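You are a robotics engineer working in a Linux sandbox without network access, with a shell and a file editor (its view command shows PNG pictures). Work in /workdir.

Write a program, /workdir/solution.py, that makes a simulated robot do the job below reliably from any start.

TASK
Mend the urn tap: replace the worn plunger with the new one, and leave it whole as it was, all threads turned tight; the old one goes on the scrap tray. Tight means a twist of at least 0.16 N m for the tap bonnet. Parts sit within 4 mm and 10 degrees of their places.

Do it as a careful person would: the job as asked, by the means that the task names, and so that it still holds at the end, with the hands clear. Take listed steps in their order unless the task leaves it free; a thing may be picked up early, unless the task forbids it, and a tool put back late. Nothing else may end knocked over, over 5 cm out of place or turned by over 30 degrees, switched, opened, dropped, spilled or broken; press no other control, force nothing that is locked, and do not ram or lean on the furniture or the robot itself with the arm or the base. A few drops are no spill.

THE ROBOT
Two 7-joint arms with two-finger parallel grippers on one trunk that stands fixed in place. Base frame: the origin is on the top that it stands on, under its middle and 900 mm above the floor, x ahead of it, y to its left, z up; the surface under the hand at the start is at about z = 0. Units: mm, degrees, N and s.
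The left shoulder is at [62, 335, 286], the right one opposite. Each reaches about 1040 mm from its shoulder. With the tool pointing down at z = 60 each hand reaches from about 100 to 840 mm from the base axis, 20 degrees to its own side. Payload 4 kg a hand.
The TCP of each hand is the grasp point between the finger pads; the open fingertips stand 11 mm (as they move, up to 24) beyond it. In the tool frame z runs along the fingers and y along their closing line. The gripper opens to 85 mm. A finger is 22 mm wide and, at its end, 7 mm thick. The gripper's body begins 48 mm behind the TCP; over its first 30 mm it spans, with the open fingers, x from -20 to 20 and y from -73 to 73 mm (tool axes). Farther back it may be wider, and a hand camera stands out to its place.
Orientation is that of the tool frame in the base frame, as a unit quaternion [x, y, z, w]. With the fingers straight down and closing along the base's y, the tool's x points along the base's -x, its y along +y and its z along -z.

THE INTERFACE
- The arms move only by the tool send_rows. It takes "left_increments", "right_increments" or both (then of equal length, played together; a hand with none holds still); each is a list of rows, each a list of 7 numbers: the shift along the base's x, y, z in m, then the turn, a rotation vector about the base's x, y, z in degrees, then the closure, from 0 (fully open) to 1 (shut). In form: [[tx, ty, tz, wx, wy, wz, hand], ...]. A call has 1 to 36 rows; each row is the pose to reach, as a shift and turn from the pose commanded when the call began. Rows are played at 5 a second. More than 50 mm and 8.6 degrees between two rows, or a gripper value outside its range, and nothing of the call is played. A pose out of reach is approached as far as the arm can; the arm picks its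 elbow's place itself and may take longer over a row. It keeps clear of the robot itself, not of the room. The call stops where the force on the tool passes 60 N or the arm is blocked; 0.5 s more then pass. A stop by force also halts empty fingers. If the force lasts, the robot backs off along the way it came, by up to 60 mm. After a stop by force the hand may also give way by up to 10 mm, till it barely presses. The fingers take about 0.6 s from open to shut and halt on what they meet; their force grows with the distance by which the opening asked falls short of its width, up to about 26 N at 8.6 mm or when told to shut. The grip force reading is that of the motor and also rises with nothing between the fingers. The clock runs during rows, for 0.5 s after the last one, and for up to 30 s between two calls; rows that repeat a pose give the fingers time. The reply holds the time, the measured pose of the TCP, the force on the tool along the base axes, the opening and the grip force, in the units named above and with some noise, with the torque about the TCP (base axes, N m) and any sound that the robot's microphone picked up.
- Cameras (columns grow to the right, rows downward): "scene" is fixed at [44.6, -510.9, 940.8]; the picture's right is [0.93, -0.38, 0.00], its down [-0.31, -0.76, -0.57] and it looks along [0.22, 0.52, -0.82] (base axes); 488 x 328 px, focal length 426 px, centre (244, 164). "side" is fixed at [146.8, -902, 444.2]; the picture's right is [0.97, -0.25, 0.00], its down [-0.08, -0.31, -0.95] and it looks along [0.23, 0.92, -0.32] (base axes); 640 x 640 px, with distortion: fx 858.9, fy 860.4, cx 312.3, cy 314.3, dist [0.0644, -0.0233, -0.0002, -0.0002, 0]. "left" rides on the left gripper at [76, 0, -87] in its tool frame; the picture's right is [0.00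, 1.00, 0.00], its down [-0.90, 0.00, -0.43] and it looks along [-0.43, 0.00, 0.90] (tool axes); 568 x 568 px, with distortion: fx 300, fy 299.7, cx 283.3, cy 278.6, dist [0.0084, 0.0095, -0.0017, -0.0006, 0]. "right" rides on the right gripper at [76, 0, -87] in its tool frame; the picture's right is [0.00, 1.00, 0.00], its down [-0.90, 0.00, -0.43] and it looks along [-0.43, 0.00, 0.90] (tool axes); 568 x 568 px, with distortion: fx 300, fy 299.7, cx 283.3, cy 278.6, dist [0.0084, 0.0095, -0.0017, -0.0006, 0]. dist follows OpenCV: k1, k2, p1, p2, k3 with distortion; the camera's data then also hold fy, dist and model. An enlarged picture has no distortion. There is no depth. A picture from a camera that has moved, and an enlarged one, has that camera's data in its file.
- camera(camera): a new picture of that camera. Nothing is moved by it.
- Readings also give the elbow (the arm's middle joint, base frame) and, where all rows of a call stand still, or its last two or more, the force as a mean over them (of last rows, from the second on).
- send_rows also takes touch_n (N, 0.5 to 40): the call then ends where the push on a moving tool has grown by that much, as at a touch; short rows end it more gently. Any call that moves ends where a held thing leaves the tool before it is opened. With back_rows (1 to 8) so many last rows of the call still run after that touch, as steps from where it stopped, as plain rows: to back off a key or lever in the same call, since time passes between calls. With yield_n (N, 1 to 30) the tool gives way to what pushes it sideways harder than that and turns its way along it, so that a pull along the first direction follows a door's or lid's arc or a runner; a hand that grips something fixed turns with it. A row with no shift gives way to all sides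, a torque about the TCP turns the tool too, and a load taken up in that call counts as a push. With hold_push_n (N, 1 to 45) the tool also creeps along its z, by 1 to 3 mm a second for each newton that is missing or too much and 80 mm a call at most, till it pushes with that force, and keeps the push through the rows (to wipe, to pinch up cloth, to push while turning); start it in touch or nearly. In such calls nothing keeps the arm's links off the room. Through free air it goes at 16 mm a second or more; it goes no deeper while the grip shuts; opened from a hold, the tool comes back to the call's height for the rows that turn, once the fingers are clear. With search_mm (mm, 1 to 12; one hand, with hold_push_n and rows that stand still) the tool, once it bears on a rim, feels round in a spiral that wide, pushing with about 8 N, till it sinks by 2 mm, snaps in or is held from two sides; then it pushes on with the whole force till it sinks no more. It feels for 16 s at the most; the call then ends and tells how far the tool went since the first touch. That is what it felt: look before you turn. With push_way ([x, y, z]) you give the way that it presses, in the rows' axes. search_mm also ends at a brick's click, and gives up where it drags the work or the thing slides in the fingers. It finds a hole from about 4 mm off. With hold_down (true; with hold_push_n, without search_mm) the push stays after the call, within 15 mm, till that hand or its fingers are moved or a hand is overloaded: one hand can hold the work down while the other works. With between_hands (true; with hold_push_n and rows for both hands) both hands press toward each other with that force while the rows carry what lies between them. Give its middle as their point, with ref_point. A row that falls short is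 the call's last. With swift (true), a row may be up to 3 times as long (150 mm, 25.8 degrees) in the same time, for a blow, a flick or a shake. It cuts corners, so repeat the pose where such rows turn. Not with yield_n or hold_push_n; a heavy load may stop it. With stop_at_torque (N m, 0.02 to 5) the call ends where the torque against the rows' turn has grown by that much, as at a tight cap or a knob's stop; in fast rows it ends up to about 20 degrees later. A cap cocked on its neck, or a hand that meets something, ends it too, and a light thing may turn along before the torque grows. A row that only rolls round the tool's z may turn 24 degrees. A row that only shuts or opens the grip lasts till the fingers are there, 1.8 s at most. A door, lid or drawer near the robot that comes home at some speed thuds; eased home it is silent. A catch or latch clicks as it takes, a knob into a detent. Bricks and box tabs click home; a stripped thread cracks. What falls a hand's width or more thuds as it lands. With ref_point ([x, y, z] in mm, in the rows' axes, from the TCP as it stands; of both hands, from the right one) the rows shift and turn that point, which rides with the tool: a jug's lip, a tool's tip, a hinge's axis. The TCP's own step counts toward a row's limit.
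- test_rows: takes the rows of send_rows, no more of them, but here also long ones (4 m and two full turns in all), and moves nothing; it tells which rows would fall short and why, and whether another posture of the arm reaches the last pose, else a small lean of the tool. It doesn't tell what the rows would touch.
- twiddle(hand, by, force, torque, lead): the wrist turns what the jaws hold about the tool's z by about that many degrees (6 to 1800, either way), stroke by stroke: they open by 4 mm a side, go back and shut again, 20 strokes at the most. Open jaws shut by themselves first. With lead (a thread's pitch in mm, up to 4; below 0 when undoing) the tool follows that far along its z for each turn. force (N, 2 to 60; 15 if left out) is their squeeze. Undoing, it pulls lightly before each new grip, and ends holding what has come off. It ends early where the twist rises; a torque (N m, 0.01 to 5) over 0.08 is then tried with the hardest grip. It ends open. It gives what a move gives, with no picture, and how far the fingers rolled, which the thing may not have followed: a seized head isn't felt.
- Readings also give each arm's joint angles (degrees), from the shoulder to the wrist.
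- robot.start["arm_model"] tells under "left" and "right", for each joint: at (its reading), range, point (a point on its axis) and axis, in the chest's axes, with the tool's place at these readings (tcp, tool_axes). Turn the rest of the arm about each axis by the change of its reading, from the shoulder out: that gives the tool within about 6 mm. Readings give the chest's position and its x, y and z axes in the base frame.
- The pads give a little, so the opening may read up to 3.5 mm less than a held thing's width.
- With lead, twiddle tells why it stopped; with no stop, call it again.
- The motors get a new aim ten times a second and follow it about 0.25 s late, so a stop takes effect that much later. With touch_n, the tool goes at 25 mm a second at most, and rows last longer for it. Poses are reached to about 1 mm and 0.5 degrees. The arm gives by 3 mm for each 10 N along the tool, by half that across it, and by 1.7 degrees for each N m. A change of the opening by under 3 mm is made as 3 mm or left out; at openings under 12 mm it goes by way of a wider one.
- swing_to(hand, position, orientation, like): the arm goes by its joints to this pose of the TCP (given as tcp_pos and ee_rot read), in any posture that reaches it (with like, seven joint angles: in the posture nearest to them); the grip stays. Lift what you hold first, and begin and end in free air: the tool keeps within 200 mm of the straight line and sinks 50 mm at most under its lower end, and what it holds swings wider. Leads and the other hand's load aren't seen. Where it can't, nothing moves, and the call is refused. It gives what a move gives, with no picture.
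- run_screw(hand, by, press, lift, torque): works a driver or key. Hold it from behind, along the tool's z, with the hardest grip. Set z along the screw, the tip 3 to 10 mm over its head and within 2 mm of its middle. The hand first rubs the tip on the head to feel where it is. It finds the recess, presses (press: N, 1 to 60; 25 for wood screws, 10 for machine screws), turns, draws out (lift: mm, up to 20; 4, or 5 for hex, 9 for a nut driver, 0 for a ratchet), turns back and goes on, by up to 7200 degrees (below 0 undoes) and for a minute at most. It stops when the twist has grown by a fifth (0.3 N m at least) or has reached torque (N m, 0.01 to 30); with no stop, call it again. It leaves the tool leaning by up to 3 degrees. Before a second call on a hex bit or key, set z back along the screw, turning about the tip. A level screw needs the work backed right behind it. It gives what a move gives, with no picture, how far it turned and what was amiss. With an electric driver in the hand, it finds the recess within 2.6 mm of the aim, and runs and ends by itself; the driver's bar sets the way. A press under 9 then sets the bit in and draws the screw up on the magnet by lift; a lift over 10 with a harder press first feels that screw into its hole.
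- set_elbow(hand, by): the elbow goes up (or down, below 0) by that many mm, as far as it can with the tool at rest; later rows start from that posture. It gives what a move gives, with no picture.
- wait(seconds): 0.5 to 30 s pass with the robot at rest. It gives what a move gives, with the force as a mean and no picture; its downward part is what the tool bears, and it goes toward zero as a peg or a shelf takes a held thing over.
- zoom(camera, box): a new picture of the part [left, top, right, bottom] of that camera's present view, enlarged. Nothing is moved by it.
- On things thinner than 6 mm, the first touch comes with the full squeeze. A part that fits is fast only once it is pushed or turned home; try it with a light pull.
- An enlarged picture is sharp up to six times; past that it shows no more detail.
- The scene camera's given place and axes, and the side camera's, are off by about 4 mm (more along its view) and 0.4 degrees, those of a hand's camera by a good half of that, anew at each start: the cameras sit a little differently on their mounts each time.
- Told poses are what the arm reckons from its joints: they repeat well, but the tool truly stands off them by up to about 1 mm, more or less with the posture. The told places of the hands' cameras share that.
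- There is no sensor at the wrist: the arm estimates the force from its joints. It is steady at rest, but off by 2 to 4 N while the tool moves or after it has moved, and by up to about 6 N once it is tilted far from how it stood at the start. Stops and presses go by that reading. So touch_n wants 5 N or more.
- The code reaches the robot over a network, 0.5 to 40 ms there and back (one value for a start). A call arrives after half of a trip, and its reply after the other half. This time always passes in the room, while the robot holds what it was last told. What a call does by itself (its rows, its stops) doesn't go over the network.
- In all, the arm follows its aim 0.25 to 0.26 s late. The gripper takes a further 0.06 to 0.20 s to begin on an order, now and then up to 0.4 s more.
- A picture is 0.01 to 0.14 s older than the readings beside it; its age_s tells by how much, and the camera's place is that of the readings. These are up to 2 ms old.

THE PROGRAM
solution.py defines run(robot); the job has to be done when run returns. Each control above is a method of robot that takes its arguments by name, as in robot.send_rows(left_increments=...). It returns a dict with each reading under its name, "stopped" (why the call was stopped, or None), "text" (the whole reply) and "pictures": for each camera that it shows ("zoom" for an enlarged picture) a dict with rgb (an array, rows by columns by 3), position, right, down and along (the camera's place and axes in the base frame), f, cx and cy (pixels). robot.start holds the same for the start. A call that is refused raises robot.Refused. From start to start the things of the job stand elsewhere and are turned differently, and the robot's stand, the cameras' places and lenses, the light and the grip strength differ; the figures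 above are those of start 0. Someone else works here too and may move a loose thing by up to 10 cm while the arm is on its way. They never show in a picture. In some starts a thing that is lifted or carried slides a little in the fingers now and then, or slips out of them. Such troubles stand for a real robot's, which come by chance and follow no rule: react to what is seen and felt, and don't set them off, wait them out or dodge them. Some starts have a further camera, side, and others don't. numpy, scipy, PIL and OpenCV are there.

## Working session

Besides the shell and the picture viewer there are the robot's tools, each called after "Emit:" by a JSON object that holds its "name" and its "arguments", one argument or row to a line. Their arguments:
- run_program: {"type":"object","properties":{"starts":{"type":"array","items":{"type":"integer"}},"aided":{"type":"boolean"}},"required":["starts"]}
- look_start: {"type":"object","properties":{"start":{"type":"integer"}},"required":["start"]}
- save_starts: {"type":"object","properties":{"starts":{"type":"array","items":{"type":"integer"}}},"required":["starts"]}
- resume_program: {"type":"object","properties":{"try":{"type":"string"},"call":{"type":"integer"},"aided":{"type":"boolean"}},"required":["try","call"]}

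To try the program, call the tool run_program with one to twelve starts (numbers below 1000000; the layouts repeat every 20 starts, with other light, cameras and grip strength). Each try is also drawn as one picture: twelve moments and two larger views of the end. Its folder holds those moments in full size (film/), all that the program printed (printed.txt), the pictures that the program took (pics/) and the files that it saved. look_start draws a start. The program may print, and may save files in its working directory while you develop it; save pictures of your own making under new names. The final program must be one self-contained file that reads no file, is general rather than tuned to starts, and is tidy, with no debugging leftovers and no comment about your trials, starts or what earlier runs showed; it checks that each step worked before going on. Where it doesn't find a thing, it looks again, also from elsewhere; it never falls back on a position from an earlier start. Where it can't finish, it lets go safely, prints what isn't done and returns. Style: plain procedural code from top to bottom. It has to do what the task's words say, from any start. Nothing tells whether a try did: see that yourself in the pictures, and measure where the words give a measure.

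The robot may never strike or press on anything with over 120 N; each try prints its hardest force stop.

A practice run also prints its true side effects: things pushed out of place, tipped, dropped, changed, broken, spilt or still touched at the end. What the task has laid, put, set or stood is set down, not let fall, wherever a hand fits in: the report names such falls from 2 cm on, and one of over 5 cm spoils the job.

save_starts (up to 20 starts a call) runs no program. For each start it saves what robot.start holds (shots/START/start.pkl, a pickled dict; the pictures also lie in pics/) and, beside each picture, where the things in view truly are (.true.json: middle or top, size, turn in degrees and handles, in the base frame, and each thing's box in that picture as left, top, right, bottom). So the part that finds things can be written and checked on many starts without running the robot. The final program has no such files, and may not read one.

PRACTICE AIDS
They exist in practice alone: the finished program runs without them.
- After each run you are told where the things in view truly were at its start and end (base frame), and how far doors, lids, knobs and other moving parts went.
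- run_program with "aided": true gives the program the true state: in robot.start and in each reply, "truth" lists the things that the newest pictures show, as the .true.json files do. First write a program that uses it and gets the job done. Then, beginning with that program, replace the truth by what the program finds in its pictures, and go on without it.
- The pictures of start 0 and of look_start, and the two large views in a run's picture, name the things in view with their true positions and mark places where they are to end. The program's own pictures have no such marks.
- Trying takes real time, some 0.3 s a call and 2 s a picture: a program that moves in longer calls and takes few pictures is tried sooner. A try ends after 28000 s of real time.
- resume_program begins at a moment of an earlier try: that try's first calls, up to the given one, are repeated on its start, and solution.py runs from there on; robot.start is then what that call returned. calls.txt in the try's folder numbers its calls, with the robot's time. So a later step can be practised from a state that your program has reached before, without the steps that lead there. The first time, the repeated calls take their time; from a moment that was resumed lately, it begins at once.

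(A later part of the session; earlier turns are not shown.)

View /workdir/tmp/m048.png

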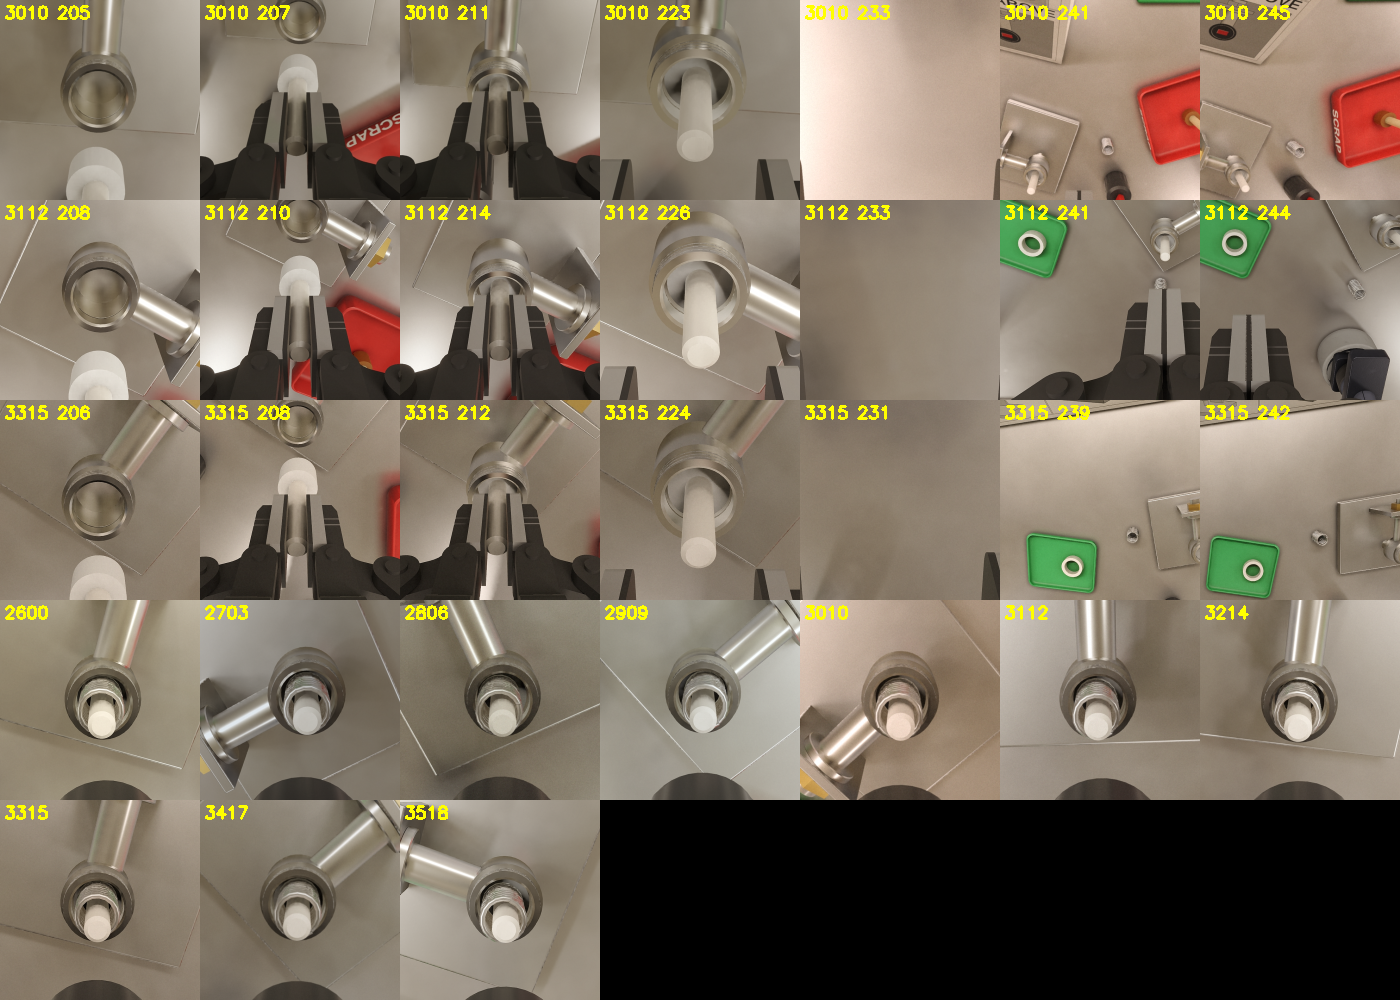

